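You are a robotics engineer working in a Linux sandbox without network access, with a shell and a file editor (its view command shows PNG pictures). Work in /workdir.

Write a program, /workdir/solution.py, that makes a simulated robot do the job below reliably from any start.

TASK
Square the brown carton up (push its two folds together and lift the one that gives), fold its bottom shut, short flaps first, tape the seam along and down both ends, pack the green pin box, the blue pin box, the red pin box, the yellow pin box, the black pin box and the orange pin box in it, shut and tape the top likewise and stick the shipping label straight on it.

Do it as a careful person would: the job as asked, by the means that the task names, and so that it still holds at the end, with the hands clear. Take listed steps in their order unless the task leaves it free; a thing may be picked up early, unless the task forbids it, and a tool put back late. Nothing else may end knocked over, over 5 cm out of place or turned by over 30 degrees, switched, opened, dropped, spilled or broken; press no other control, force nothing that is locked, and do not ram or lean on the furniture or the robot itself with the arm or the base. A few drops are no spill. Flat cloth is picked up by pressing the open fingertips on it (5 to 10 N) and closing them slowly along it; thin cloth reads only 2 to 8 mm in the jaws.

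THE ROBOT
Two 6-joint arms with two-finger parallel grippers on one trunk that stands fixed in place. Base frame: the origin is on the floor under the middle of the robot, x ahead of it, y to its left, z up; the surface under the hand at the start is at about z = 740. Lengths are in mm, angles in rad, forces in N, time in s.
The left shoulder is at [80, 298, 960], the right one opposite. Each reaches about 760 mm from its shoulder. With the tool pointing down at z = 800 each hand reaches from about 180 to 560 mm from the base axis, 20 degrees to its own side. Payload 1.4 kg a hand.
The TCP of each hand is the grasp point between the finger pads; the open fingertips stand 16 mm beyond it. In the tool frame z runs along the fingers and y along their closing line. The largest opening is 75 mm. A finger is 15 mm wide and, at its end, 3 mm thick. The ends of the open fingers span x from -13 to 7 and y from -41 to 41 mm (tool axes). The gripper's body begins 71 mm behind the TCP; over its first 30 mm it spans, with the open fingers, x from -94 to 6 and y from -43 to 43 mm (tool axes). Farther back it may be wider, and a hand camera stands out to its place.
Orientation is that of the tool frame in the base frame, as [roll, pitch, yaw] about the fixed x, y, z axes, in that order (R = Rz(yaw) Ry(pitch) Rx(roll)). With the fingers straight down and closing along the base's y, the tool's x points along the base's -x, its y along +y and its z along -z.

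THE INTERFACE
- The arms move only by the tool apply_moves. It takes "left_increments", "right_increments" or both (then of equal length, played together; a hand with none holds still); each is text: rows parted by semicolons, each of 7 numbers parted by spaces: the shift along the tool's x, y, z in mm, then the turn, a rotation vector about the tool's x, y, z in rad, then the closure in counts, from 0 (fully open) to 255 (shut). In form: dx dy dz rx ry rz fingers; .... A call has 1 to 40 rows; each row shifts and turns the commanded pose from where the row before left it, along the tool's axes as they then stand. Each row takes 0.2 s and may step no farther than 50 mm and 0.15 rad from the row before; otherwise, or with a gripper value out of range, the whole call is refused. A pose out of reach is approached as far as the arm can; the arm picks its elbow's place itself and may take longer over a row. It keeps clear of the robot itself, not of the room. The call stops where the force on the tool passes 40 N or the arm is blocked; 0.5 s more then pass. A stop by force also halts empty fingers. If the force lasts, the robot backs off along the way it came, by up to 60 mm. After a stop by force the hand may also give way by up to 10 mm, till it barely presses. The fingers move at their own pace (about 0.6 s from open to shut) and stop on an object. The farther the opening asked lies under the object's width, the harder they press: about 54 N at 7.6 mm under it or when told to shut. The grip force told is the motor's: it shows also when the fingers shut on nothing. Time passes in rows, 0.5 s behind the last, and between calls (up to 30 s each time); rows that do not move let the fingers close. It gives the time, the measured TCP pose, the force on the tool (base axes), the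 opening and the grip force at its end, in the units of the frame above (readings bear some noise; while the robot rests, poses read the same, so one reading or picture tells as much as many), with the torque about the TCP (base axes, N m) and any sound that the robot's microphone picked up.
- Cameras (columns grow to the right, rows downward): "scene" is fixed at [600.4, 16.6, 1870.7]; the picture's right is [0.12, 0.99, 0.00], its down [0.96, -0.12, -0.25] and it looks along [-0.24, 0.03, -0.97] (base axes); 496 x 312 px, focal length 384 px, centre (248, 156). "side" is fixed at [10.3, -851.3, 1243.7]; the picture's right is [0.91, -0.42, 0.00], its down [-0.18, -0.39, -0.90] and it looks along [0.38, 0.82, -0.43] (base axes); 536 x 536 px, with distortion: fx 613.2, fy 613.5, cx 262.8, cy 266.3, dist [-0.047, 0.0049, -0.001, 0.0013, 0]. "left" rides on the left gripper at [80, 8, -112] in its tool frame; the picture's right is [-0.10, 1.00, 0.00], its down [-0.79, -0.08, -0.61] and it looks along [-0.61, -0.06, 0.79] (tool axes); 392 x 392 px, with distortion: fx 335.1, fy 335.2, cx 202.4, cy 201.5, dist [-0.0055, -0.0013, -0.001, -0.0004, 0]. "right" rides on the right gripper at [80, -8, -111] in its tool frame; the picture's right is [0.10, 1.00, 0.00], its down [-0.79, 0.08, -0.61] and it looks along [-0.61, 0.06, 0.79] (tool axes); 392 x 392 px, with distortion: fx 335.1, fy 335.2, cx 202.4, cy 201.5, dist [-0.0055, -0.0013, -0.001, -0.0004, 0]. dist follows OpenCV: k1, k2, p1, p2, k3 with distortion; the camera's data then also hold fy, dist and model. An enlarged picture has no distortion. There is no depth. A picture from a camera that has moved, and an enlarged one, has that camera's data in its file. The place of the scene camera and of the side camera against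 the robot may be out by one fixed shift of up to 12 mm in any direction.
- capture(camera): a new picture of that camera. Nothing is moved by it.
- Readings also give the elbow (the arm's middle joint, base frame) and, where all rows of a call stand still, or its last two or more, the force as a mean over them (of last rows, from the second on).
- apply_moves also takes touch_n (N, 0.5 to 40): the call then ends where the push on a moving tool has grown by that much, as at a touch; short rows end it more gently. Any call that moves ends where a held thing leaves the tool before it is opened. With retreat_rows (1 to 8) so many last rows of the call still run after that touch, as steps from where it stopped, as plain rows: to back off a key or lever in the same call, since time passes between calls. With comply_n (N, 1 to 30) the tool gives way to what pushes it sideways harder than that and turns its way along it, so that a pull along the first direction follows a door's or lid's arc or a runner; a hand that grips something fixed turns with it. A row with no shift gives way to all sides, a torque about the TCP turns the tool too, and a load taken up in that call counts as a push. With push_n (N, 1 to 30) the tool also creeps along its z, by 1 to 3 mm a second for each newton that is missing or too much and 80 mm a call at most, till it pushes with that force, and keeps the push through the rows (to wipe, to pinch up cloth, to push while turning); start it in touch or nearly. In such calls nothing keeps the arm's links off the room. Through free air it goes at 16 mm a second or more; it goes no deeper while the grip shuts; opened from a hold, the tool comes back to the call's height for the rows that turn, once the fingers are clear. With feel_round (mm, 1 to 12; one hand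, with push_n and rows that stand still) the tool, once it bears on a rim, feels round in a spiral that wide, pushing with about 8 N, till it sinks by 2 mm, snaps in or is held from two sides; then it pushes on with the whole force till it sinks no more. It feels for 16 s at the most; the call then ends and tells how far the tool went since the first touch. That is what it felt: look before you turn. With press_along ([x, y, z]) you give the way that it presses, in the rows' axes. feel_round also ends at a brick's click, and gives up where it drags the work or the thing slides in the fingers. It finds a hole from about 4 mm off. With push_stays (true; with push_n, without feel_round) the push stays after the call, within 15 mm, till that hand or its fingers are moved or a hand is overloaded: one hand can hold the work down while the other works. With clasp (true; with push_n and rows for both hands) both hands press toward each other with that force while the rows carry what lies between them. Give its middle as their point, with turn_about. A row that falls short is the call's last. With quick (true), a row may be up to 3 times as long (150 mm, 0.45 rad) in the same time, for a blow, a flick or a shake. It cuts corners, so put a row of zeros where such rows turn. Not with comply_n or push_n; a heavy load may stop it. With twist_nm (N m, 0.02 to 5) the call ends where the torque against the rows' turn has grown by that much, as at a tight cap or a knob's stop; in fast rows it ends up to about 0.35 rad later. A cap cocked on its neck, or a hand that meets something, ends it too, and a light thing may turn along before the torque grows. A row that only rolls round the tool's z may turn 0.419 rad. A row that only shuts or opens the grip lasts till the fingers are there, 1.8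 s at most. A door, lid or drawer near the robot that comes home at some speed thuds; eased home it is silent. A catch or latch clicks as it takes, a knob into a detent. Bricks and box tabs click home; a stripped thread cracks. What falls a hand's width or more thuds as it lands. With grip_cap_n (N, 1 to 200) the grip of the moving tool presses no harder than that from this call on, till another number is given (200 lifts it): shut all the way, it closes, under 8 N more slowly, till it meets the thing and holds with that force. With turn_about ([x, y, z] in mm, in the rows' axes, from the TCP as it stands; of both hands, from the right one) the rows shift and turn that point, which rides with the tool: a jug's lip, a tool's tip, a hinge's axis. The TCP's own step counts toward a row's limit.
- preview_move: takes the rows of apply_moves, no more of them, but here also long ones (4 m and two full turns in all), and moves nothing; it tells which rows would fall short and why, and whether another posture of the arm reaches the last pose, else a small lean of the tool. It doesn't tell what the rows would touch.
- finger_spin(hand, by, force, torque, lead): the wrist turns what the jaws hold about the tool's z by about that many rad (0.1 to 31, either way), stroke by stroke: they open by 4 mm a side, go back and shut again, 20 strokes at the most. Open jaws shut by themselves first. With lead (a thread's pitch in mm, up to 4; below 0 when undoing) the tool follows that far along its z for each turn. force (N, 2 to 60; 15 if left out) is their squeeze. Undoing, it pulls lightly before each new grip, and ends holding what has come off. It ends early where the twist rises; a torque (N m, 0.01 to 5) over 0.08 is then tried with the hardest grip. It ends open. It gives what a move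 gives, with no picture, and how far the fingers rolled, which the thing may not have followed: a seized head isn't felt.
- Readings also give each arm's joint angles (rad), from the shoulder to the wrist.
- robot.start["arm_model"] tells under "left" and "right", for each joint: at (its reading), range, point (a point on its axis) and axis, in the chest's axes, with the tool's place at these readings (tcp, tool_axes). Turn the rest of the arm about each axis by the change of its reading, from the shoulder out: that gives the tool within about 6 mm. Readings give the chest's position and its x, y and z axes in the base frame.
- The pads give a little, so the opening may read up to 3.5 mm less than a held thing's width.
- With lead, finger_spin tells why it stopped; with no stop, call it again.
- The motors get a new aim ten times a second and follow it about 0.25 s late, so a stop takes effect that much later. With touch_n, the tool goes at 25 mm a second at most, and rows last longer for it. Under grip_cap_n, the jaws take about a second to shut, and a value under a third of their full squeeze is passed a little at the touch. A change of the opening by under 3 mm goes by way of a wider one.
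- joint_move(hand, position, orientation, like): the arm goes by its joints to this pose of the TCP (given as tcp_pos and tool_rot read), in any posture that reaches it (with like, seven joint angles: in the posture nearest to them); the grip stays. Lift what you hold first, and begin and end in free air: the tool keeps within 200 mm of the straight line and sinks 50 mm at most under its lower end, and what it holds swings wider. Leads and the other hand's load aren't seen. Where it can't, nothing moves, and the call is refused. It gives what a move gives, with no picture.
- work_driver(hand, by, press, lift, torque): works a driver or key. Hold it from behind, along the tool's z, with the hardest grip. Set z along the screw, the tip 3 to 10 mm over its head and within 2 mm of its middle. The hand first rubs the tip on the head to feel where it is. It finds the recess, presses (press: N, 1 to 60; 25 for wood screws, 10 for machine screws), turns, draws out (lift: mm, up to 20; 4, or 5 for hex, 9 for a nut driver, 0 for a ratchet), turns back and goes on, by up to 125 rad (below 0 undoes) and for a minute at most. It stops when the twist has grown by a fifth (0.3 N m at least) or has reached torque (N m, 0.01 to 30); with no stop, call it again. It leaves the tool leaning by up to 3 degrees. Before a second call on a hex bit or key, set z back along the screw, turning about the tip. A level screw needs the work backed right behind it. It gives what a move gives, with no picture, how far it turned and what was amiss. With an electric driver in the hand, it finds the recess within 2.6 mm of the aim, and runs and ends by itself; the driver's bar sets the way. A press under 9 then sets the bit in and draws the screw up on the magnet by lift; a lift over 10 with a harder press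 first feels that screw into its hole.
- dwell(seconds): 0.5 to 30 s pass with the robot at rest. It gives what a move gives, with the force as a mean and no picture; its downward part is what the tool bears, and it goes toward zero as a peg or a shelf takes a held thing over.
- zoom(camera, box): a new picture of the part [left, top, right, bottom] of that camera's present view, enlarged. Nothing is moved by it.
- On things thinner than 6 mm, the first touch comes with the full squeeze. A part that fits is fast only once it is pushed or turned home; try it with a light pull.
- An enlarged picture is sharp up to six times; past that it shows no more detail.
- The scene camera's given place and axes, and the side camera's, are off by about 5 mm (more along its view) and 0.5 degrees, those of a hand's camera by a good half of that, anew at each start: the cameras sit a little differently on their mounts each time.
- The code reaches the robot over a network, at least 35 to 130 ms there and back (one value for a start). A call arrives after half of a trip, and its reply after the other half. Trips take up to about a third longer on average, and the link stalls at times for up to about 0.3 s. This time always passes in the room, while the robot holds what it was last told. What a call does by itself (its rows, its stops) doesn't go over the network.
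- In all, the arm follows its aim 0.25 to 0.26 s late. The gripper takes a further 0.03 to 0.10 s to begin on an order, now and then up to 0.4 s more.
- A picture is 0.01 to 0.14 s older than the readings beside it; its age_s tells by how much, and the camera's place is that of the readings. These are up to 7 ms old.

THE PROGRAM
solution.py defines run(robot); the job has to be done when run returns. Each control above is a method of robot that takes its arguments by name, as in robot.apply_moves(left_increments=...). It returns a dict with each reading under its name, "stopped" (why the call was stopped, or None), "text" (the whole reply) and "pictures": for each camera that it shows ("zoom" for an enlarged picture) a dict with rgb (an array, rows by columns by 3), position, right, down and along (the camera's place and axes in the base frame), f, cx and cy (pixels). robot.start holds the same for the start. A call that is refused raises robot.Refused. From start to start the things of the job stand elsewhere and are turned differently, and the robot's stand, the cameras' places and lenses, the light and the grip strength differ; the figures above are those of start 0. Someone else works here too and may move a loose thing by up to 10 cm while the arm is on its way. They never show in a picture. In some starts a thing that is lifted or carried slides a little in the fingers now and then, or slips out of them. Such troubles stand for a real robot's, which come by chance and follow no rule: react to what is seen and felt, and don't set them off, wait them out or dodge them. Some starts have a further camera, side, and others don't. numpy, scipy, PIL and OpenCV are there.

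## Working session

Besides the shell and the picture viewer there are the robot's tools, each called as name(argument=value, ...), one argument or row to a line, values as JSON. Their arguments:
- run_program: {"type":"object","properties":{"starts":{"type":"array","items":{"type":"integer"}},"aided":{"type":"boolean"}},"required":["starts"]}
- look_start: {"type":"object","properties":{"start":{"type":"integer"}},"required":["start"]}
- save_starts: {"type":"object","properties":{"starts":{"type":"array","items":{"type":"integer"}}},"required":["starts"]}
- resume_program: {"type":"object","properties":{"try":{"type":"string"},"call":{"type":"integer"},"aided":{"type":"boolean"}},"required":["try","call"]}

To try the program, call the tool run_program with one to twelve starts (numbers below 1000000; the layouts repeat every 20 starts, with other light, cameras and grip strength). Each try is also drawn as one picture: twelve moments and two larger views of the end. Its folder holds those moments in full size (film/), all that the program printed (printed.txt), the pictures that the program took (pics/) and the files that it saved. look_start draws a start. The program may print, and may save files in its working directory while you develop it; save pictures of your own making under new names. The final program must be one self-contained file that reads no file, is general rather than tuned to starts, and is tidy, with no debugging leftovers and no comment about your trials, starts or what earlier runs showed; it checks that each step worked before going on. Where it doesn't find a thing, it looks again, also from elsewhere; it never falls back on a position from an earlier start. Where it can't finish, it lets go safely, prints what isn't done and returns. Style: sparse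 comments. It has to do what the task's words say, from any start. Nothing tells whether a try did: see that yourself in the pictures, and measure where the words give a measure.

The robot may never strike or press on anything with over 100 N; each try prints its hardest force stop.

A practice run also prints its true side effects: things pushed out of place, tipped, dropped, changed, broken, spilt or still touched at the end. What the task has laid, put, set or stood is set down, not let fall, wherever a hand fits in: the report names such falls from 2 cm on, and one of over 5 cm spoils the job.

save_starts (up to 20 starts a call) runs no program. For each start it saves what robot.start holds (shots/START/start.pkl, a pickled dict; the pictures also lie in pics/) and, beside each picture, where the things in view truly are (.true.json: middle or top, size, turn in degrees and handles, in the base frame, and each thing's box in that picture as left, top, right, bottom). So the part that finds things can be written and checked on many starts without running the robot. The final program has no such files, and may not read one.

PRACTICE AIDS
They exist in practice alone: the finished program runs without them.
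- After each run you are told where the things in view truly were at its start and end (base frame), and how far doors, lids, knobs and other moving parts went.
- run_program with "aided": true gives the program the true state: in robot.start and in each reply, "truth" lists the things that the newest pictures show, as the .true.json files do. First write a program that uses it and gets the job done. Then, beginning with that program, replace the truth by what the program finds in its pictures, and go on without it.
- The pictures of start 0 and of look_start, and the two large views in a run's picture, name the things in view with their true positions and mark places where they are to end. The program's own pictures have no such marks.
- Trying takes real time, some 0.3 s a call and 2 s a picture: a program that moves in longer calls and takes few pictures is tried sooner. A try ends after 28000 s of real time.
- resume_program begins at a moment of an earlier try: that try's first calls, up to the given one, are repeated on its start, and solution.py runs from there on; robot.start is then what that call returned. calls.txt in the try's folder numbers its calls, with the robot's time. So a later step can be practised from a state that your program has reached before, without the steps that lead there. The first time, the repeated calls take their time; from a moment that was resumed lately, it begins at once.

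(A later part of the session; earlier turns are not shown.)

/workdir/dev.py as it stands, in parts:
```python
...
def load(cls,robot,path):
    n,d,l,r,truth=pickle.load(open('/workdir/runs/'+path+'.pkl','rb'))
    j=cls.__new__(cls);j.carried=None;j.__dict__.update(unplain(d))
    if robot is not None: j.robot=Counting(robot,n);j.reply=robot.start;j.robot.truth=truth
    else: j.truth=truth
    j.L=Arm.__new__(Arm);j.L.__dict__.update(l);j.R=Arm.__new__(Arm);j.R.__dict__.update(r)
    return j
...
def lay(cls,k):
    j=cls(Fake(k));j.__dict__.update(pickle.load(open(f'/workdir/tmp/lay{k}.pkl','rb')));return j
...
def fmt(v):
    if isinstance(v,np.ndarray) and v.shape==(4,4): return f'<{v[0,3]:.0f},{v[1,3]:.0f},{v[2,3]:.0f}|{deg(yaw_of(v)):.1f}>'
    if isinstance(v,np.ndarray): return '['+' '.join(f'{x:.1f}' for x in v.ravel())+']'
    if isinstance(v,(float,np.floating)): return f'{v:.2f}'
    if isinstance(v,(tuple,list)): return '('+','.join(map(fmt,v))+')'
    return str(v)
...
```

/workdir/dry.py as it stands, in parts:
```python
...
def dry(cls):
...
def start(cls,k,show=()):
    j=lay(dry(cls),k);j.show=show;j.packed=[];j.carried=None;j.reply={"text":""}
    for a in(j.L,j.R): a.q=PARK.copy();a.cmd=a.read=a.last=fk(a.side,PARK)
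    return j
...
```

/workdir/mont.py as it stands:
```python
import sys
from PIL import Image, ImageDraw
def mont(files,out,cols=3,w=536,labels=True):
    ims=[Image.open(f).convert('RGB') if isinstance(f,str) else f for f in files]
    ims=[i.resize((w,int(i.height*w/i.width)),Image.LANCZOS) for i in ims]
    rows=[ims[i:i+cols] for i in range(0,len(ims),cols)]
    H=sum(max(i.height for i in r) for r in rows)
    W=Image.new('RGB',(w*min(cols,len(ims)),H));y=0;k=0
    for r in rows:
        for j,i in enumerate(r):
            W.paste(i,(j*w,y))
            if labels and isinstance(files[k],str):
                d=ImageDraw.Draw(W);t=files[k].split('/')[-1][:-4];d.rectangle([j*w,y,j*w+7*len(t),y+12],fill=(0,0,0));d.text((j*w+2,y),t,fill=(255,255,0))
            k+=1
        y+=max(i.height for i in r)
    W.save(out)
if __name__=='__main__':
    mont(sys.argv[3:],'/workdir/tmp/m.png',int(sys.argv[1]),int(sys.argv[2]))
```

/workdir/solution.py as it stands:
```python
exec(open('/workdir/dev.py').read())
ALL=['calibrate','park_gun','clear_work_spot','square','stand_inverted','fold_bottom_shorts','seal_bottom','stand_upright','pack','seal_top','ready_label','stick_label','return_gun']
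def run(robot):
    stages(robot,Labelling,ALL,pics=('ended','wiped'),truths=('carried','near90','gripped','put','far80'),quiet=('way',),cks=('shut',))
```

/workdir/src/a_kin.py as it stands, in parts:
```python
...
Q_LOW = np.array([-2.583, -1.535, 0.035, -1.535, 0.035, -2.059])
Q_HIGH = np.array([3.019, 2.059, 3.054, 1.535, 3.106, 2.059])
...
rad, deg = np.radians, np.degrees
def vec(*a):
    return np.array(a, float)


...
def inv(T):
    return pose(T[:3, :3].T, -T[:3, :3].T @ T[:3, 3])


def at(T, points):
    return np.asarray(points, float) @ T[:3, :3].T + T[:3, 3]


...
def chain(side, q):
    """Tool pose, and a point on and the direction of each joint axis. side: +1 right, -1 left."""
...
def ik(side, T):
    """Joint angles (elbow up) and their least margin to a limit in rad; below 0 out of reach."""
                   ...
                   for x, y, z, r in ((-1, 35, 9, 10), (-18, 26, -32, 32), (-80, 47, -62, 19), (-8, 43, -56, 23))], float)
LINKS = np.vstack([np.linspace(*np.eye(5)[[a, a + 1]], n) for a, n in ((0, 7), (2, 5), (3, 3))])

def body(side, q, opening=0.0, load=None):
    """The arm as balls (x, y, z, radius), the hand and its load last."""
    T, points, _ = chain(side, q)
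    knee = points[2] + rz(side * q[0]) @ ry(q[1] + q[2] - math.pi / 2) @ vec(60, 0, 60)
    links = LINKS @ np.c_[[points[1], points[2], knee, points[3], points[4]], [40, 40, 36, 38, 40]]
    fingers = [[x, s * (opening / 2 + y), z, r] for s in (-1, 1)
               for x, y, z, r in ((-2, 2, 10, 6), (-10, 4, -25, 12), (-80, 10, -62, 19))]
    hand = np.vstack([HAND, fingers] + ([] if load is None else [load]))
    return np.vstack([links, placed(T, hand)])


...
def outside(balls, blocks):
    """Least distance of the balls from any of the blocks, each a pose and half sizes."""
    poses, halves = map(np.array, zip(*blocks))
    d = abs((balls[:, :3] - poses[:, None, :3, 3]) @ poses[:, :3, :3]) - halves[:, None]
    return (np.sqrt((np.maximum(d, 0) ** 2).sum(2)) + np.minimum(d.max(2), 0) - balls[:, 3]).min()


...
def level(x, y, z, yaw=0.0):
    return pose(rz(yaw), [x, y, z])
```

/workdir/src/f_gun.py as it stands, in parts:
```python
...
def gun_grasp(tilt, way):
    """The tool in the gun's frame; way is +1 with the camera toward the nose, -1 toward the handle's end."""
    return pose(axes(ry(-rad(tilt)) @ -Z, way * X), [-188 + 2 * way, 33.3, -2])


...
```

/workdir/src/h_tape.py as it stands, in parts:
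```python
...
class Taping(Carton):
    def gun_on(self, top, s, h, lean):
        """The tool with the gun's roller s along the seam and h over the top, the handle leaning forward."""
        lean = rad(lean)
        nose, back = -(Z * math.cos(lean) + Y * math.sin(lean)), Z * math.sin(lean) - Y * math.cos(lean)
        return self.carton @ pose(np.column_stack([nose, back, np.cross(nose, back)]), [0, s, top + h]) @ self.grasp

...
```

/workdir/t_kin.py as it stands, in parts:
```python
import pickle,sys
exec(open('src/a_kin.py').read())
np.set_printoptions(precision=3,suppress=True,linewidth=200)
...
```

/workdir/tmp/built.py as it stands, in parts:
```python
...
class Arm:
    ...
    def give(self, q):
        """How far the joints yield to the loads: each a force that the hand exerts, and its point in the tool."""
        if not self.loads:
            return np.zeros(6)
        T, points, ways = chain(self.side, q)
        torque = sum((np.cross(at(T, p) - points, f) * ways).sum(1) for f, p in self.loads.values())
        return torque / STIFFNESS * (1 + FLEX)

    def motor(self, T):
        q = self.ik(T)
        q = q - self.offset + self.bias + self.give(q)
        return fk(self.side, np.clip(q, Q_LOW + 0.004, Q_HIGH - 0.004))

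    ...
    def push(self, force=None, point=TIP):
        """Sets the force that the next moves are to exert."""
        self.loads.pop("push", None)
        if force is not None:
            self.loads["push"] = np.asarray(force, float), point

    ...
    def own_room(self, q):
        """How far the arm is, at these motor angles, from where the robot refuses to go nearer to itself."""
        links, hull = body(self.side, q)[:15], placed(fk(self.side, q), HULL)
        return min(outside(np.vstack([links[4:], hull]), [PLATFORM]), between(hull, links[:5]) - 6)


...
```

View /workdir/tmp/m.png

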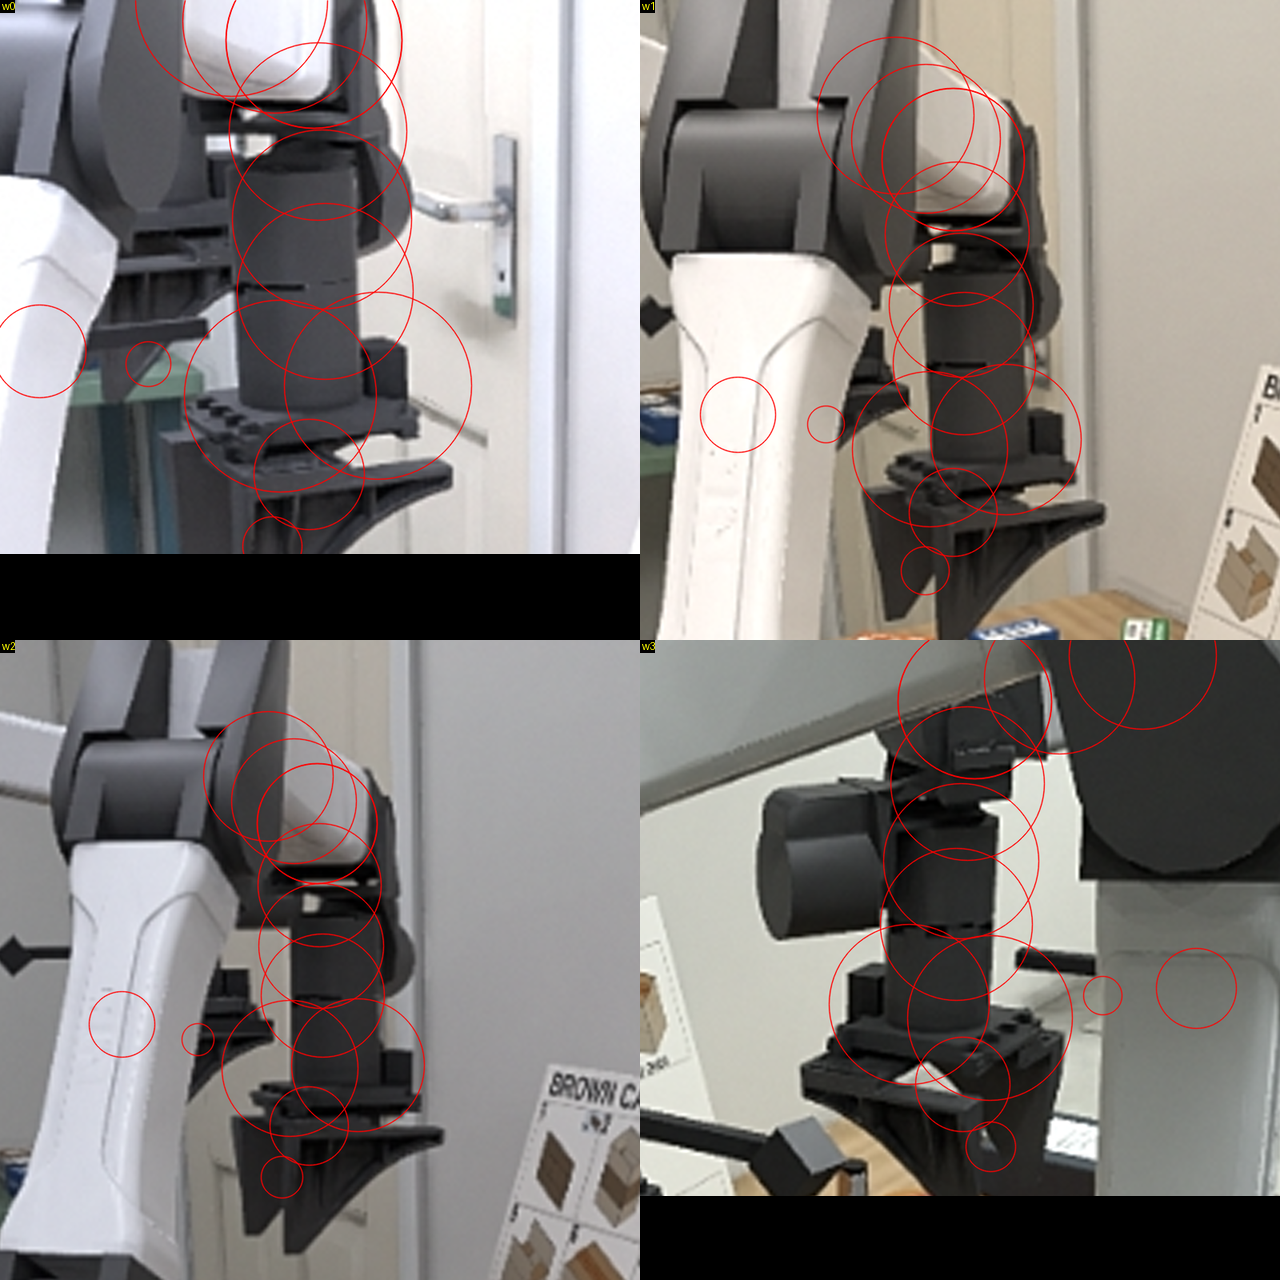

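```bash
cd /workdir && sed -n '/CHECKPOINT shut181/,/#246/p' runs/058_start24/log.txt | cut -c1-200; grep -n SOUND runs/058_start24/log.txt | tr '\n' ' ' | cut -c1-900; ls runs/058_start24/*.png | tr '\n' ' '
```

```text
CHECKPOINT shut181 call 181 t 330.6
331s #181 shut [11.0 38.9 184.4] 
334s #183 locate 0 (0.29) 0.00 <329,-153,740|24.9> from <338,-153,740|25.0> C[258, -195, 869] yaw-65 tilt90 backW=92 lbf=98 leftW=88 rbf=95
352s #191 above 1.00 True 
368s #199 roll -92 12 [-0.5 -90.6 10.8] [0.2 -0.9 0.0] 0 
369s #200 roll -92 12 [0.6 -90.2 10.9] [-0.0 -1.9 0.0] 0 
370s #201 roll -100 28 [3.5 -101.2 26.2] [-0.0 -1.9 0.0] 0 
372s #202 roll -145 20 [-3.1 -143.0 14.2] [-0.0 -1.9 0.0] 0 
374s #203 roll -145 -52.00 [0.9 -145.7 -50.8] [-0.6 -1.5 -0.7] 0 
375s #204 roll -127 -52.00 [1.8 -131.6 -50.6] [-1.5 -1.5 -1.6] 0 
377s #205 roll -125 -52.00 [2.0 -125.0 -50.6] [-2.5 0.0 -2.4] 0 
378s #206 roll -125 -38 [2.4 -123.3 -39.4] [-3.7 0.0 -1.6] 1 
379s #207 roll -125 -25 [0.8 -122.9 -27.1] [-4.1 0.0 -0.3] 1 
381s #208 roll -125 -13 [0.3 -123.0 -12.3] [-4.3 0.0 -0.7] 2 
381s #208 wall 
382s #209 roll -125 -13 [0.3 -122.9 -11.8] [-4.4 0.0 -1.5] 2 
382s #210 roll -125 -13 [-0.5 -125.7 -12.4] [-4.2 0.0 -1.8] 2 
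384s #211 roll -124 6 [-1.9 -125.8 2.7] [-3.3 0.0 0.2] 2 
385s #212 roll -114 15 [-0.5 -116.2 11.2] [-3.0 1.3 2.4] 2 
386s #213 roll -104 15 [0.6 -105.5 14.0] [-3.3 2.2 3.0] 2 
387s #214 roll -104 12 [-3.5 -103.0 11.2] [-1.6 1.6 0.0] 2 
388s #215 roll -104 12 [-2.8 -102.7 11.9] [-0.2 0.8 0.0] 3 
390s #216 roll -80 12 [1.7 -81.1 12.3] [-1.0 1.4 0.0] 4 
392s #217 roll -55 12 [2.0 -54.3 11.7] [-2.0 1.0 0.0] 5 
392s #217 started 
393s #218 clasp (90,0.80,1.30,0) 0.72 
401s #222 roll -15 12 [-1.1 -12.2 11.4] [-1.5 -0.7 0.0] 6 
403s #223 roll 25 12 [-0.4 24.8 11.2] [-1.3 -0.6 0.0] 8 
406s #224 roll 55 12 [-1.3 52.9 11.0] [-0.6 0.7 0.0] 9 
408s #225 roll 80 12 [-0.9 82.9 11.9] [-0.1 -1.0 0.0] 11 
410s #226 roll 93 12 [-0.3 90.1 12.0] [0.0 0.7 0.0] 11 
411s #227 roll 103 12 [-0.4 103.4 11.0] [0.2 0.5 0.0] 12 
411s #227 laid 
412s #228 roll 103 12 [-4.5 99.9 10.8] [2.5 2.3 0.0] 12 
413s #229 roll 103 12 [-0.5 99.7 11.1] [2.7 4.3 0.0] 12 
414s #230 roll 120 12 [-0.2 114.2 14.5] [2.8 7.7 0.0] 12 
415s #231 roll 130 2 [-0.9 128.5 5.5] [3.4 8.6 -2.1] 12 
416s #232 roll 130 -10 [1.1 133.0 -5.1] [2.7 6.8 -5.0] 12 
418s #233 roll 127 -10 [1.6 129.0 -16.4] [1.9 0.0 -1.2] 13 
   SOUND 234 ['heard: rip, snap']
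419s #234 roll 127 -10 [-13.6 59.0 37.5] [8.7 0.0 -14.0] 14 
422s #235 roll 127 -26 [-6.7 57.6 12.4] [12.0 0.0 -14.0] 14 
423s #236 roll 127 -42 [-6.4 53.4 0.9] [14.0 0.0 -14.0] 14 
424s #237 roll 127 -54.00 [-6.6 46.7 0.3] [14.0 0.0 -14.0] 0 
424s #237 down 
427s #238 roll 127 -52.00 [-5.7 30.4 8.5] [14.0 0.0 -14.0] 1 
429s #239 roll 127 -52.00 [-3.6 24.2 11.9] [14.0 0.0 -14.0] 2 
430s #240 roll 127 -52.00 [-6.9 8.2 10.5] [14.0 0.0 -14.0] 3 
432s #241 roll 138 -52.00 [2.1 41.6 9.8] [12.7 14.0 -14.0] 4 
434s #242 roll 150 -10 [19.9 157.3 -8.3] [0.8 9.6 -14.0] 5 
436s #243 roll 150 60 [3.4 158.5 39.9] [-1.3 4.5 -1.9] 5 
436s #244 ended False C[263, -197, 869] yaw-63 tilt90 backW=92 gun[277, -52, 1103] yaw-59 tilt90 lbf=96 leftW=88
436s #246 failed the tape did not come off in one piece C[263, -197, 869] yaw-63 tilt90 backW=92 gun[277, -52, 1103] yaw-59 tilt90 lbf=96 leftW=88 box[208, 188, 755]t0 box[288, 354, 755]t0 box[316, 18
84:   SOUND 234 ['heard: rip, snap'] 98:   SOUND 247 ['heard: snap'] 106:   SOUND 287 ['heard: snap'] 139:   SOUND 319 ['heard: snap'] 152:   SOUND 331 ['heard: snap'] 192:   SOUND 404 ['heard: rip, snap'] 205:   SOUND 416 ['heard: snap'] 251:   SOUND 504 ['heard: rip, snap'] 265:   SOUND 517 ['heard: snap'] 311:   SOUND 606 ['heard: rip, snap'] 
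runs/058_start24/film.png runs/058_start24/s01_locate.png runs/058_start24/s02_ended_side.png runs/058_start24/s03_failed_side.png runs/058_start24/s04_failed.png runs/058_start24/s05_ended_side.png runs/058_start24/s06_failed_side.png runs/058_start24/s07_failed.png runs/058_start24/s08_ended_side.png runs/058_start24/s09_failed_side.png runs/058_start24/s10_failed.png runs/058_start24/s11_ended_side.png runs/058_start24/s12_failed_side.png runs/058_start24/s13_failed.png runs/058_start24/s14_ended_side.png runs/058_start24/s15_failed_side.png runs/058_start24/s16_failed.png runs/058_start24/s17_failed_side.png runs/058_start24/s18_failed.png 
```

```bash
cd /workdir && cat > tmp/t1.py <<'E'
exec(open('/workdir/dev.py').read())
np.set_printoptions(precision=2)
j=load(Labelling,None,f'058_start24/ck_shut181')
R=j.R;j.grasp=TAPING_GRASP;j.top=180;j.carton=level(329,-153,740,rad(24.9));print(deg(R.offset),j.leaflet[:3,3],fmt(j.work_spot))
R.loads["weight"] = GUN_WEIGHT * Z, at(inv(j.grasp), GUN_MIDDLE)
for s,h,f in ((103,12,0),(127,-10,0),(127,-10,-2),(127,-10,-6.5),(127,-52,-6.5)):
    R.push(j.carton[:3,:3]@vec(0,f,0),inv(j.grasp)[:3,3])
    T=j.gun_on(180,s,h,52);q=R.ik(T);m=R.motor(T)
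    print(s,h,f,q,R.give(q),ik(1,m)[0],'roller cmd',at(inv(j.carton)@R.fk(ik(1,m)[0]+R.offset),inv(j.grasp)[:3,3]))
E
python3 tmp/t1.py; grep -E "roll 127 -10" runs/058_start2[0-7]/log.txt | cut -c1-120;  python3 mont.py 2 640 runs/058_start24/s02_ended_side.png runs/058_start24/s04_failed.png
```

```text
[-0.25 -0.01  0.41  4.77 -1.02 -1.78] [471.08 -64.17 740.  ] <337,-160,740|26.0>
103 12 0 [1.58 0.17 1.73 0.65 2.89 0.03] [ 0.   -0.02 -0.01  0.01  0.07 -0.04] [1.58 0.16 1.7  0.58 2.98 0.01] roller cmd [  1.68  86.76 218.66]
127 -10 0 [1.61 0.28 1.66 0.69 2.9  0.12] [ 0.   -0.02 -0.01  0.02  0.08 -0.04] [1.61 0.27 1.64 0.62 2.99 0.1 ] roller cmd [  3.34 110.29 198.76]
127 -10 -2 [1.61 0.28 1.66 0.69 2.9  0.12] [-0.01 -0.02 -0.01  0.07  0.11 -0.07] [1.6  0.27 1.65 0.67 3.02 0.07] roller cmd [ -1.16  87.12 214.44]
127 -10 -6.5 [1.61 0.28 1.66 0.69 2.9  0.12] [-0.02 -0.01  0.01  0.18  0.17 -0.15] [ 1.59  0.27  1.66  0.79  3.09 -0.  ] roller cmd [-11.42  42.62 256.25]
127 -52 -6.5 [1.61 0.32 1.79 0.53 2.9  0.12] [-0.02 -0.01  0.01  0.18  0.17 -0.15] [ 1.59  0.31  1.79  0.63  3.09 -0.  ] roller cmd [-11.71  41.98 213.59]
runs/058_start20/log.txt:390s #221 roll 127 -10 [0.5 130.6 -12.1] [-1.2 0.0 -3.8] 14 
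runs/058_start20/log.txt:392s #222 roll 127 -10 [0.8 130.7 -12.8] [-1.6 0.0 -2.1] 15 
runs/058_start21/log.txt:358s #209 roll 127 -10 [-0.1 129.7 -12.9] [0.7 0.0 -1.9] 13 
runs/058_start21/log.txt:360s #210 roll 127 -10 [-2.3 128.2 -13.8] [1.8 0.0 0.3] 14 
runs/058_start22/log.txt:456s #265 roll 127 -10 [-0.2 129.1 -15.8] [2.8 0.0 -2.8] 13 
runs/058_start22/log.txt:457s #266 roll 127 -10 [-2.5 127.3 -15.1] [4.0 0.0 0.3] 14 
runs/058_start23/log.txt:383s #220 roll 127 -10 [0.1 129.0 -11.0] [1.6 0.0 -4.2] 12 
runs/058_start23/log.txt:384s #221 roll 127 -10 [-1.2 128.9 -14.1] [2.2 0.0 -1.8] 13 
runs/058_start24/log.txt:418s #233 roll 127 -10 [1.6 129.0 -16.4] [1.9 0.0 -1.2] 13 
runs/058_start24/log.txt:419s #234 roll 127 -10 [-13.6 59.0 37.5] [8.7 0.0 -14.0] 14 
runs/058_start24/log.txt:567s #317 roll 127 -10 [0.6 130.0 -19.6] [3.1 0.0 -0.2] 15 
runs/058_start24/log.txt:568s #318 roll 127 -10 [-6.5 117.7 -0.6] [6.4 0.0 -5.9] 16 
runs/058_start24/log.txt:723s #402 roll 127 -10 [-1.1 130.0 -14.3] [1.4 0.0 -2.3] 14 
runs/058_start24/log.txt:724s #403 roll 127 -10 [-2.5 134.3 -17.8] [2.7 0.0 2.4] 15 
runs/058_start24/log.txt:900s #503 roll 127 -10 [2.3 129.9 -16.6] [-0.6 0.0 3.3] 13 
runs/058_start24/log.txt:901s #504 roll 127 -10 [-16.1 61.8 32.1] [7.4 0.0 -14.0] 14 
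runs/058_start24/log.txt:1079s #605 roll 127 -10 [-0.8 128.9 -16.4] [-1.3 0.0 6.7] 13 
runs/058_start24/log.txt:1080s #606 roll 127 -10 [-16.1 57.2 35.5] [6.8 0.0 -14.0] 14 
runs/058_start25/log.txt:383s #219 roll 127 -10 [-2.6 128.4 -12.5] [6.1 0.0 -1.7] 13 
runs/058_start25/log.txt:384s #220 roll 127 -10 [-1.6 128.1 -14.0] [6.9 0.0 0.7] 13 
runs/058_start26/log.txt:431s #249 roll 127 -10 [1.8 128.9 -11.8] [4.3 0.0 -4.5] 13 
runs/058_start26/log.txt:433s #250 roll 127 -10 [-1.4 125.9 -14.7] [5.0 0.0 -1.7] 14 
runs/058_start27/log.txt:396s #228 roll 127 -10 [-0.1 130.2 -11.1] [2.6 0.0 -4.0] 12 
runs/058_start27/log.txt:398s #229 roll 127 -10 [-1.4 129.5 -12.0] [3.3 0.0 -2.8] 13 
```

View /workdir/tmp/m.png

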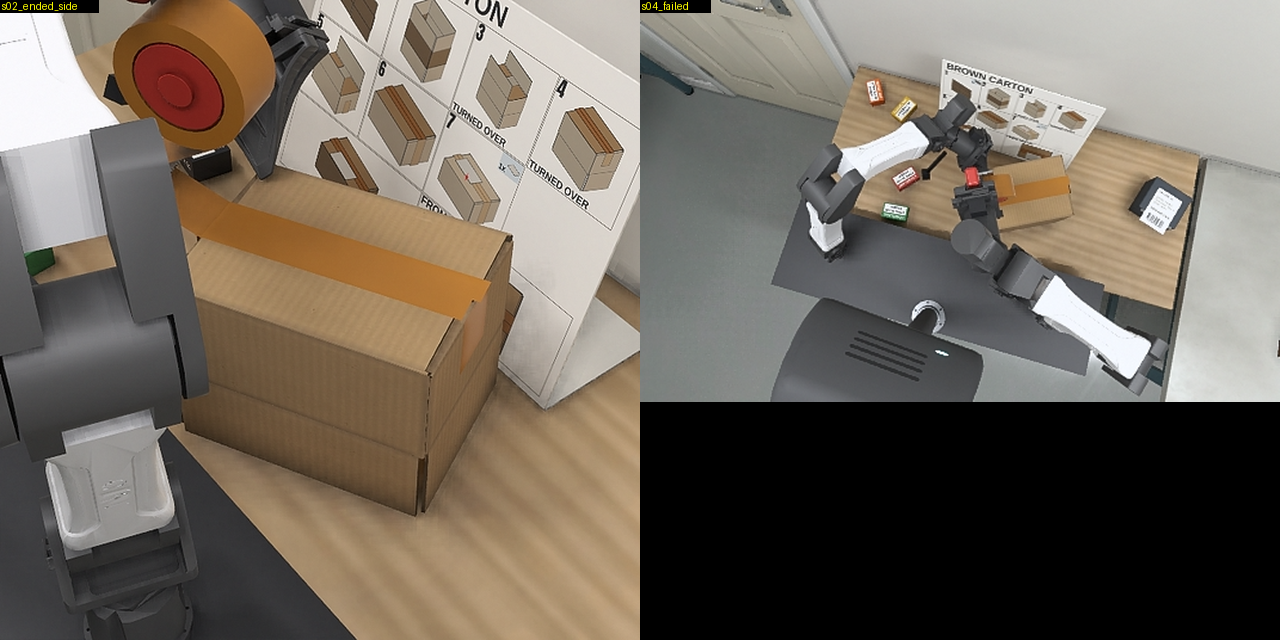

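```bash
cd /workdir && cat dry.py all20.sh; sed -n 1,200p t_d.py
```

```text
# kinematic dry run: reports least joint margin and clearance per stage
exec(open('/workdir/dev.py').read())
import re
def dry(cls):
    class Dry(cls):
        def play(s,plans,**k):
            f=sys._getframe()
            while f.f_code.co_name in('play','move','travel','hold','grip','park','roll','succeeds'): f=f.f_back
            s.tag=f'{f.f_code.co_name}:{f.f_lineno}'
            for i in range(len(next(iter(plans.values())))):
                for a,p in plans.items():
                    a.cmd=p[i];q,m=ik(a.side,p[i]);bc=a.balls(q);s.rec(a.name[0]+':own',a.own_room(q)-3);s.rec(a.name[0]+':cmast',outside(bc[4:],[MAST])+8,'/%d'%(4+np.argmin([outside(b[None],[MAST]) for b in bc[4:]])) if outside(bc[4:],[MAST])<0 else '');a.q=q-a.give(q-a.give(q));a.read=fk(a.side,a.q);s.rec('m'+a.name[0],m,'/j%d'%(np.minimum(q-Q_LOW,Q_HIGH-q).argmin()+1) if m>min(np.minimum(q-Q_LOW,Q_HIGH-q))-1e-6 else '/far')
                s.rows+=1
                if s.rows%2==0:
                    A,B=s.L.balls(),s.R.balls();D=np.linalg.norm(A[:,None,:3]-B[:,:3],axis=2)-A[:,3:]-B[:,3];s.rec('arms',D.min(),'/%d,%d'%np.unravel_index(D.argmin(),D.shape))
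                    for a in plans:
                        b=a.balls()
                        for n,bs in {**s.blocks}.items():
                            bb=b[4:] if n not in('carton','table','gun')+tuple(COLOURS) else np.vstack([b[4:19],b[20:22],b[[24,27]]])
                            s.rec(a.name[0]+':'+n,outside(bb,bs))
            s.rows+=3
            for a in plans: a.gap=75*(1-a.fingers/255)
        def rec(s,k,v,x=''):
            if v<s.least.get(k,(1e9,))[0]: s.least[k]=(v,s.tag+x)
        def note(s,tag,*a,**k):
            if tag in('clasped','drawing'): s.blocks.pop('carton',0)
            if tag in s.show: s.out.append(f'{tag}'+re.sub(r'np.float64|(?<=\.\d\d)\d+| ','',str(a)))
        def settle(s,*a,**k): s.rows+=4
        def holds(s,*a): return True
        def gave_way(s,*a): return True
        def locate(s,*e,busy=None,least=0): s.skew=rad(15) if s.stagename=="stand_inverted" else 0;s.set_carton(s.carton,e[0]);s.park(*[a for a in(s.L,s.R) if a is not busy]);return e[0]
        def clasping(s,*a): return True
        def lies_at(s,*a): return True
        def hand_view(s,*a): return s.scene
        def scene_view(s,*a): return s.scene
        def look_for_box(s,n):
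            s.park(s.L)
            if n not in s.boxes: s.set_box(n,level(*s.on_table(-60,480),770))
        def look_for_flat(s,r): s.park(s.L,s.R);s.blocks['carton']=flat_blocks(s.carton)
        def look_for_gun(s): s.park(s.R)
        def stage(s,name,*a):
            s.stagename=name;s.least={};s.tag='';s.out=[];s.rows=0;t0=time.time()
            try: getattr(s,name)(*a)
            except Failed as e: print('gave up',name,e);s.withdraw(s.R,s.L)
            bad=[f'{k}={v:.2f}@{t}' if k in('ml','mr') else f'{k}={v:.0f}@{t}' for k,(v,t) in s.least.items() if v<{'ml':.06,'mr':.06,'arms':35}.get(k,3) and not(name in('fold_bottom_shorts','seal_bottom','seal_top','pack') and k.endswith(':carton'))]
            if bad or s.out: print('  ',name,f'{s.rows/5:.0f}s cpu{time.time()-t0:.0f}',*bad,*s.out)
    return Dry
def start(cls,k,show=()):
    j=lay(dry(cls),k);j.show=show;j.packed=[];j.carried=None;j.reply={"text":""}
    for a in(j.L,j.R): a.q=PARK.copy();a.cmd=a.read=a.last=fk(a.side,PARK)
    return j
gun_stays=lambda *a:True
find_boxes=lambda *a:{}
fit_edges=lambda v,e,f,*a:(1,f)
_need=need
CHAOS=[0];_rng=np.random.default_rng(1)
def need(c,t):
    if _rng.random()<CHAOS[0]*(1 if t else .08): raise Failed('chaos '+str(t))
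find_label=lambda *a:None
#!/bin/bash
# all20.sh MODES [layouts]
cd /workdir; m=$1; shift; L=(${@:-0 1 2 3 4 5 6 7 8 9 10 11 12 13 14 15 16 17 18 19}); A=(); B=()
for i in ${!L[@]}; do if ((i%2)); then B+=(${L[$i]}); else A+=(${L[$i]}); fi; done
export OMP_NUM_THREADS=1 OPENBLAS_NUM_THREADS=1
python3 t_d.py $m ${A[@]} > tmp/o1 2>&1 & python3 t_d.py $m ${B[@]} > tmp/o2 2>&1; wait; cat tmp/o1 tmp/o2
exec(open('dry.py').read())
for k in map(int,sys.argv[2:]):
    j=start(Labelling,k,('clasp',) if 'v' in sys.argv[1] else ());j.gun_home=j.gun;j.plan_spots();print(k,j.leaflet[:2,3],fmt(j.work_spot));m=sys.argv[1];CHAOS[0]=.09*('x' in m)
    j.gun_spot=j.parking_spot(j.squaring_spot(6));j.stage('move_gun',j.gun_spot);j.carton=j.squaring_spot();j.stage('clear_work_spot')
    if 'q' in m: j.stage('square');j.stage('stand_inverted');j.stage('fold_bottom_shorts')
    if 'b' in m: j.set_carton(j.standing_spot,CREASED);j.stage('seal_bottom')
    if 'u' in m: j.carton=j.work_spot;j.stage('stand_upright')
    if 'p' in m: j.carton=j.middle_spot;j.stage('pack')
    if 't' in m: j.set_carton(j.packing_spot,UPRIGHT_OPEN);j.stage('seal_top')
    if 'l' in m: j.carton=j.work_spot;j.look_for_label=lambda:j.park(j.R);j.stage('ready_label');j.stage('stick_label');j.stage('return_gun')
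```

```bash
cd /workdir && python3 - <<'E'
import re
p='src/a_kin.py';s=open(p).read()
s=s.replace('''LINKS = np.vstack([np.linspace(*np.eye(5)[[a, a + 1]], n) for a, n in ((0, 7), (2, 5), (3, 3))])''','''LINKS = np.vstack([np.linspace(*np.eye(6)[[a, a + 1]], n) for a, n in ((0, 7), (2, 5))] + [[0, 0, 0, 0.4, 0.6, 0], np.eye(6)[4:]])''')
s=s.replace('''    T, points, _ = chain(side, q)
    knee''','''    T, points, ways = chain(side, q)
    knee''')
s=s.replace('''    links = LINKS @ np.c_[[points[1], points[2], knee, points[3], points[4]], [40, 40, 36, 38, 40]]''','''    motor = points[4] - 58 * side * ways[4]
    links = LINKS @ np.c_[[points[1], points[2], knee, points[3], points[4], motor], [40, 40, 36, 38, 40, 34]]''')
open(p,'w').write(s)
E
cat > tmp/t1.py <<'E'
exec(open('/workdir/dry.py').read())
print([ (k,int(lay(Labelling,k).leaflet[0,3])) for k in range(20)])
j=start(Labelling,4);R=j.R
PATH=((-145,-52,12,0,0),(-125,-52,12,6.5,0),(-104,12,12,0,-6.5),(25,12,26,.9,-6.5),(103,12,52,.9,-6.5),(127,-10,52,-6.5,0),(127,-54,52,-6.5,-1.3),(127,-52,30,-4,0),(150,60,5,0,0))
def ev(x,y,yaw,tilt,tops=(180,102)):
    j.grasp=gun_grasp(tilt,1);j.carton=level(x,y,740,rad(yaw));R.held=None
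    R.loads["weight"] = GUN_WEIGHT * Z, at(inv(j.grasp), GUN_MIDDLE)
    q5=0;m=9;mast=999;own=999
    for top in tops:
        for s,h,lean,fy,fz in PATH:
            R.push(j.carton[:3,:3]@vec(0,fy,fz),inv(j.grasp)[:3,3]);T=j.gun_on(top,s,h,lean);q=R.ik(T);c=q+R.give(q)
            q5=max(q5,c[4]);m=min(m,(c-Q_LOW)[[0,1,2,3,5]].min(),(Q_HIGH-c)[[0,1,2,3,5]].min(),ik(1,T)[1] if q[4]<2.8 else 9)
            b=body(1,c,21);d=np.array([outside(k[None],[MAST]) for k in b[4:]])+np.r_[[14]*8,30,30,8,[8]*(len(b)-15)];mast=min(mast,d.min());own=min(own,R.own_room(c))
    return f'q5 {q5:.2f} m {m:.2f} mast {mast:.0f} own {own:.0f}'
for x,y,yaw in ((337,-160,26),(355,-145,31),(380,-110,39),(420,-80,47)): print(x,y,yaw,ev(x,y,yaw,20))
for tilt in (5,12,20,30):
  for x,y,yaw in ((337,-160,26),(337,-120,26),(337,-80,26),(337,-160,35),(337,-120,35),(337,-190,35),(337,-190,45),(337,-160,15)): print(tilt,x,y,yaw,ev(x,y,yaw,tilt))
E
python3 tmp/t1.py
```

```text
[(0, 588), (1, 582), (2, 475), (3, 545), (4, 470), (5, 544), (6, 487), (7, 535), (8, 595), (9, 471), (10, 486), (11, 580), (12, 540), (13, 520), (14, 490), (15, 491), (16, 580), (17, 651), (18, 591), (19, 580)]
337 -160 26 q5 3.03 m 0.37 mast 39 own 38
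355 -145 31 q5 2.97 m 0.31 mast 38 own 35
380 -110 39 q5 2.85 m 0.43 mast 38 own 33
420 -80 47 q5 2.66 m 0.60 mast 54 own 40
5 337 -160 26 q5 2.87 m 0.15 mast 35 own 18
5 337 -120 26 q5 2.87 m 0.14 mast 35 own 20
5 337 -80 26 q5 2.87 m 0.16 mast 35 own 21
5 337 -160 35 q5 2.81 m 0.24 mast 6 own 15
5 337 -120 35 q5 2.80 m 0.22 mast 9 own 15
5 337 -190 35 q5 2.82 m 0.16 mast 4 own 14
5 337 -190 45 q5 2.77 m 0.02 mast 23 own 14
5 337 -160 15 q5 2.96 m 0.06 mast 63 own 27
12 337 -160 26 q5 2.97 m 0.25 mast 36 own 26
12 337 -120 26 q5 2.97 m 0.24 mast 35 own 27
12 337 -80 26 q5 2.97 m 0.26 mast 35 own 29
12 337 -160 35 q5 2.91 m 0.33 mast 3 own 21
12 337 -120 35 q5 2.90 m 0.32 mast 12 own 22
12 337 -190 35 q5 2.92 m 0.29 mast 2 own 21
12 337 -190 45 q5 2.88 m 0.14 mast -3 own 20
12 337 -160 15 q5 3.05 m 0.17 mast 64 own 42
20 337 -160 26 q5 3.03 m 0.37 mast 39 own 38
20 337 -120 26 q5 3.03 m 0.37 mast 38 own 40
20 337 -80 26 q5 3.03 m 0.39 mast 37 own 42
20 337 -160 35 q5 2.99 m 0.32 mast 11 own 32
20 337 -120 35 q5 2.98 m 0.33 mast 12 own 33
20 337 -190 35 q5 3.00 m 0.32 mast 3 own 32
20 337 -190 45 q5 2.96 m 0.30 mast -32 own 31
20 337 -160 15 q5 3.07 m 0.30 mast 68 own 63
30 337 -160 26 q5 2.99 m 0.21 mast 45 own 53
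30 337 -120 26 q5 2.99 m 0.10 mast 44 own 54
30 337 -80 26 q5 2.99 m -0.11 mast 42 own 56
30 337 -160 35 q5 2.99 m 0.32 mast 15 own 47
30 337 -120 35 q5 2.99 m 0.32 mast 18 own 47
30 337 -190 35 q5 2.99 m 0.31 mast 14 own 47
30 337 -190 45 q5 2.98 m 0.32 mast -31 own 45
30 337 -160 15 q5 2.97 m -0.25 mast 74 own 79
```

```bash
cd /workdir && sed -n '/CHECKPOINT shut172/,/#278/p' runs/058_start28/log.txt | grep -v " roll " | cut -c1-230; grep -E "gun|above" runs/058_start28/log.txt | head -5 | cut -c1-200; python3 mont.py 3 500 runs/058_start28/s0[2-7]*.png
```

```text
CHECKPOINT shut172 call 172 t 308.3
308s #172 shut [4.0 40.6 181.5] 
312s #174 locate 0 (0.26) 0.00 <373,-96,740|39.5> from <381,-105,740|37.5> C[313, -154, 869] yaw-50 tilt90 backW=92 lbf=96 leftW=88 rbf=95
324s #181 above 0.88 True 
330s #187 failed the tape gun slipped from the fingers C[313, -154, 869] yaw-50 tilt90 backW=92 gun[625, -423, 769] yaw-78 tilt0 lbf=96 leftW=88 rbf=95 box[439, 248, 755]t0 box[300, 286, 755]t0 box[569, 325, 755]t0 box[329, 424, 7
   STOP 188 stopped in row 1 (right hand): the held thing left the tool; the comma [-0.6, 1.3, 3.4] [-2.2, -0.8, 0.6]
353s #199 above 1.00 True 
359s #205 failed the tape gun slipped from the fingers C[319, -162, 869] yaw-50 tilt90 backW=92 bbf=77 fbf=80 gun[615, -422, 769] yaw-81 tilt0 lbf=96 leftW=88 rbf=94 box[439, 248, 755]t0 box[300, 286, 755]t0 box[569, 325, 755]t0 b
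   STOP 206 stopped in row 1 (right hand): the held thing left the tool; the comma [-1.2, 0.4, 1.9] [3.2, 0.6, 1.3]
   STOP 210 stopped in row 30 (right hand): the arm was blocked; the commanded pos [-0.5, 1.5, 1.5] [-0.7, 0.0, -1.8]
   STOP 212 stopped in row 12 (right hand): the arm was blocked; the commanded pos [-0.2, 0.9, 2.1] [-0.5, 1.3, -1.7]
392s #222 above 1.00 True 
423s #242 wall 
   TEXT 251 right hand out of reach, approached as far as the arm can: row 2 (row 2: the arm would meet the other arm; short by 5.0 mm and 0.0 rad)
434s #253 failed the tape did not take C[268, -89, 869] yaw-50 tilt90 backW=92 bbf=69 fbf=70 gun[406, -172, 1016] yaw-107 tilt76 lbf=96 rbf=94 rightW=88 box[439, 248, 755]t0 box[300, 286, 755]t0 box[569, 325, 755]t0 box[329, 424, 
   SOUND 255 ['heard: snap']
463s #269 locate 0 (0.43) 0.00 <331,-36,740|39.6> from <351,-69,740|39.5> C[269, -90, 869] yaw-50 tilt90 fbf=53 leftW=88
463s #269 clasp (60,35,0) 1.00 
463s #269 clasp (60,35,0) 1.00 
463s #269 clasp (60,35,0) 1.00 
463s #269 clasp (60,35,0) 1.00 
477s #275 clasped [-39.4 29.7 86.1] [-2.1 -97.9 -1.0] 
478s #278 failed the hands did not meet the carton's ends C[253, -111, 869] yaw-33 tilt90 bbf=54 fbf=48 lbf=96 rbf=94 box[439, 248, 755]t0 box[300, 286, 755]t0 box[569, 325, 755]t0 box[329, 424, 755]t0 box[523, 459, 755]t0 box[602
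60s #36 above 1.00 True 
82s #52 gun 5.06 0.83 
CHECKPOINT park_gun call 52 t 82.4
324s #181 above 0.88 True 
330s #187 failed the tape gun slipped from the fingers C[313, -154, 869] yaw-50 tilt90 backW=92 gun[625, -423, 769] yaw-78 tilt0 lbf=96 leftW=88 rbf=95 box[439, 248, 755]t0 box[300, 286, 755]t0 box[56
```

View /workdir/tmp/m.png

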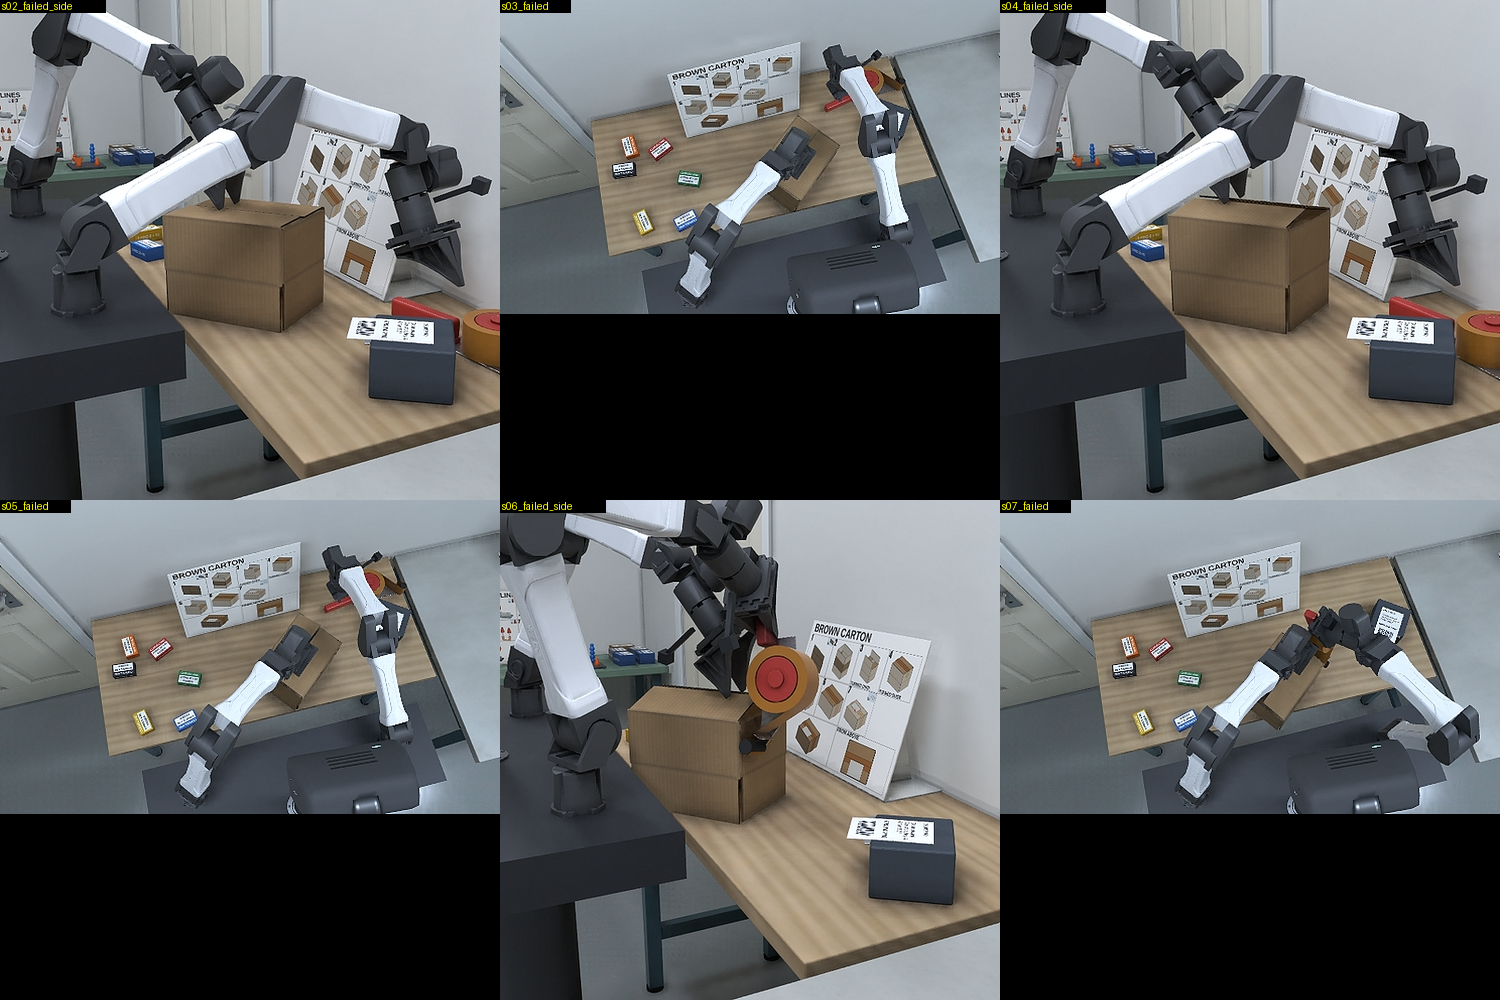

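```bash
cd /workdir && grep -h "STOP" runs/0[45]*/log.txt | sed 's/.*STOP [0-9]* //; s/row [0-9]*//' | cut -c1-70 | sort | uniq -c | sort -rn | head -20; grep -rhi "commanded pose" runs/*/log.txt runs/*/printed.txt | sed 's/.*stopped in row [0-9]*//' | cut -c1-220 | grep -v '\[' | sort | uniq -c | sort -rn | head; sed -n '186,215p' runs/058_start28/calls.txt | tr '\n' ';'
```

```text
     14 stopped in  (right hand): the arm was blocked; the commanded pose [-0.
     10 stopped in  (right hand): the held thing left the tool; the comma [-0.
      7 stopped in  (left hand): the held thing left the tool; the comman [-0.
      5 stopped in  (right hand): the held thing left the tool; the commanded 
      5 stopped in  (right hand): the arm was blocked; the commanded pose [0.0
      4 stopped in  (right hand): the arm was blocked (hand on something  [-0.
      3 stopped in  (right hand): the held thing left the tool; the comma [0.0
      3 stopped in  (right hand): the arm was blocked; the commanded pose [-1.
      3 stopped in  (left hand): the held thing left the tool; the commanded p
      3 stopped in  (left hand): the force on the tool passed its limit a [-0.
      2 stopped in  (right hand): the held thing left the tool; the comma [-1.
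      2 stopped in  (right hand): the force on the tool passed its limit at 44
      2 stopped in  (right hand): the force on the tool passed its limit  [0.1
      2 stopped in  (right hand): the force on the tool passed its limit  [-0.
      2 stopped in  (right hand): the force on the tool changed by as muc [-0.
      2 stopped in  (right hand): the arm was blocked; the commanded pose [0.5
      2 stopped in  (right hand): the arm was blocked; the commanded pose [0.4
      2 stopped in  (right hand): the arm was blocked; the commanded pose [0.2
      2 stopped in  (right hand): the arm was blocked; the commanded pose [0.1
      2 stopped in  (right hand): the arm was blocked (hand on something outsi
      7  (right hand): the arm was blocked; the commanded pose is now the measured one
      4  (right hand): the held thing left the tool; the commanded pose is now the
      2  (right hand): the held thing left the tool; the commanded pose is now the measured one
      2  (right hand): the force on the tool passed its limit at 40 N (the readings are from after the stop); the commanded pose is now the measured one
      2  (right hand): the force on the tool changed by as much as was asked; the commanded pose now l
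      2  (left hand): the held thing left the tool; the commanded pose is now the 
      1  (right hand): the held thing left the tool; the commanded pose is now th
      1  (right hand): the force on the tool passed its limit at 42 N (the readings are from after the stop); the commanded pose is now the measured one
      1  (right hand): the force on the tool changed by as much as was asked; the commanded pose now lies on the row's line, as far along as the tool got
      1  (right hand): the arm was blocked (forearm on something outside); the commanded pose is now the measured one
186 330.1 s zoom;187 330.4 s capture;188 331.3 s apply_moves;189 332.3 s apply_moves;190 333.7 s apply_moves;191 334.6 s joint_move;192 341.6 s apply_moves;193 342.5 s apply_moves;194 342.6 s zoom;195 350.4 s apply_moves;196 351.2 s apply_moves;197 352.0 s apply_moves;198 352.8 s apply_moves;199 352.9 s zoom;200 355.5 s apply_moves;201 356.3 s apply_moves;202 357.3 s apply_moves;203 358.9 s apply_moves;204 359.0 s zoom;205 359.3 s capture;206 360.2 s apply_moves;207 361.2 s apply_moves;208 362.6 s apply_moves;209 363.5 s joint_move;210 370.7 s apply_moves;211 371.8 s joint_move;212 375.3 s apply_moves;213 376.5 s apply_moves;214 377.4 s joint_move;215 380.6 s apply_moves;
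```

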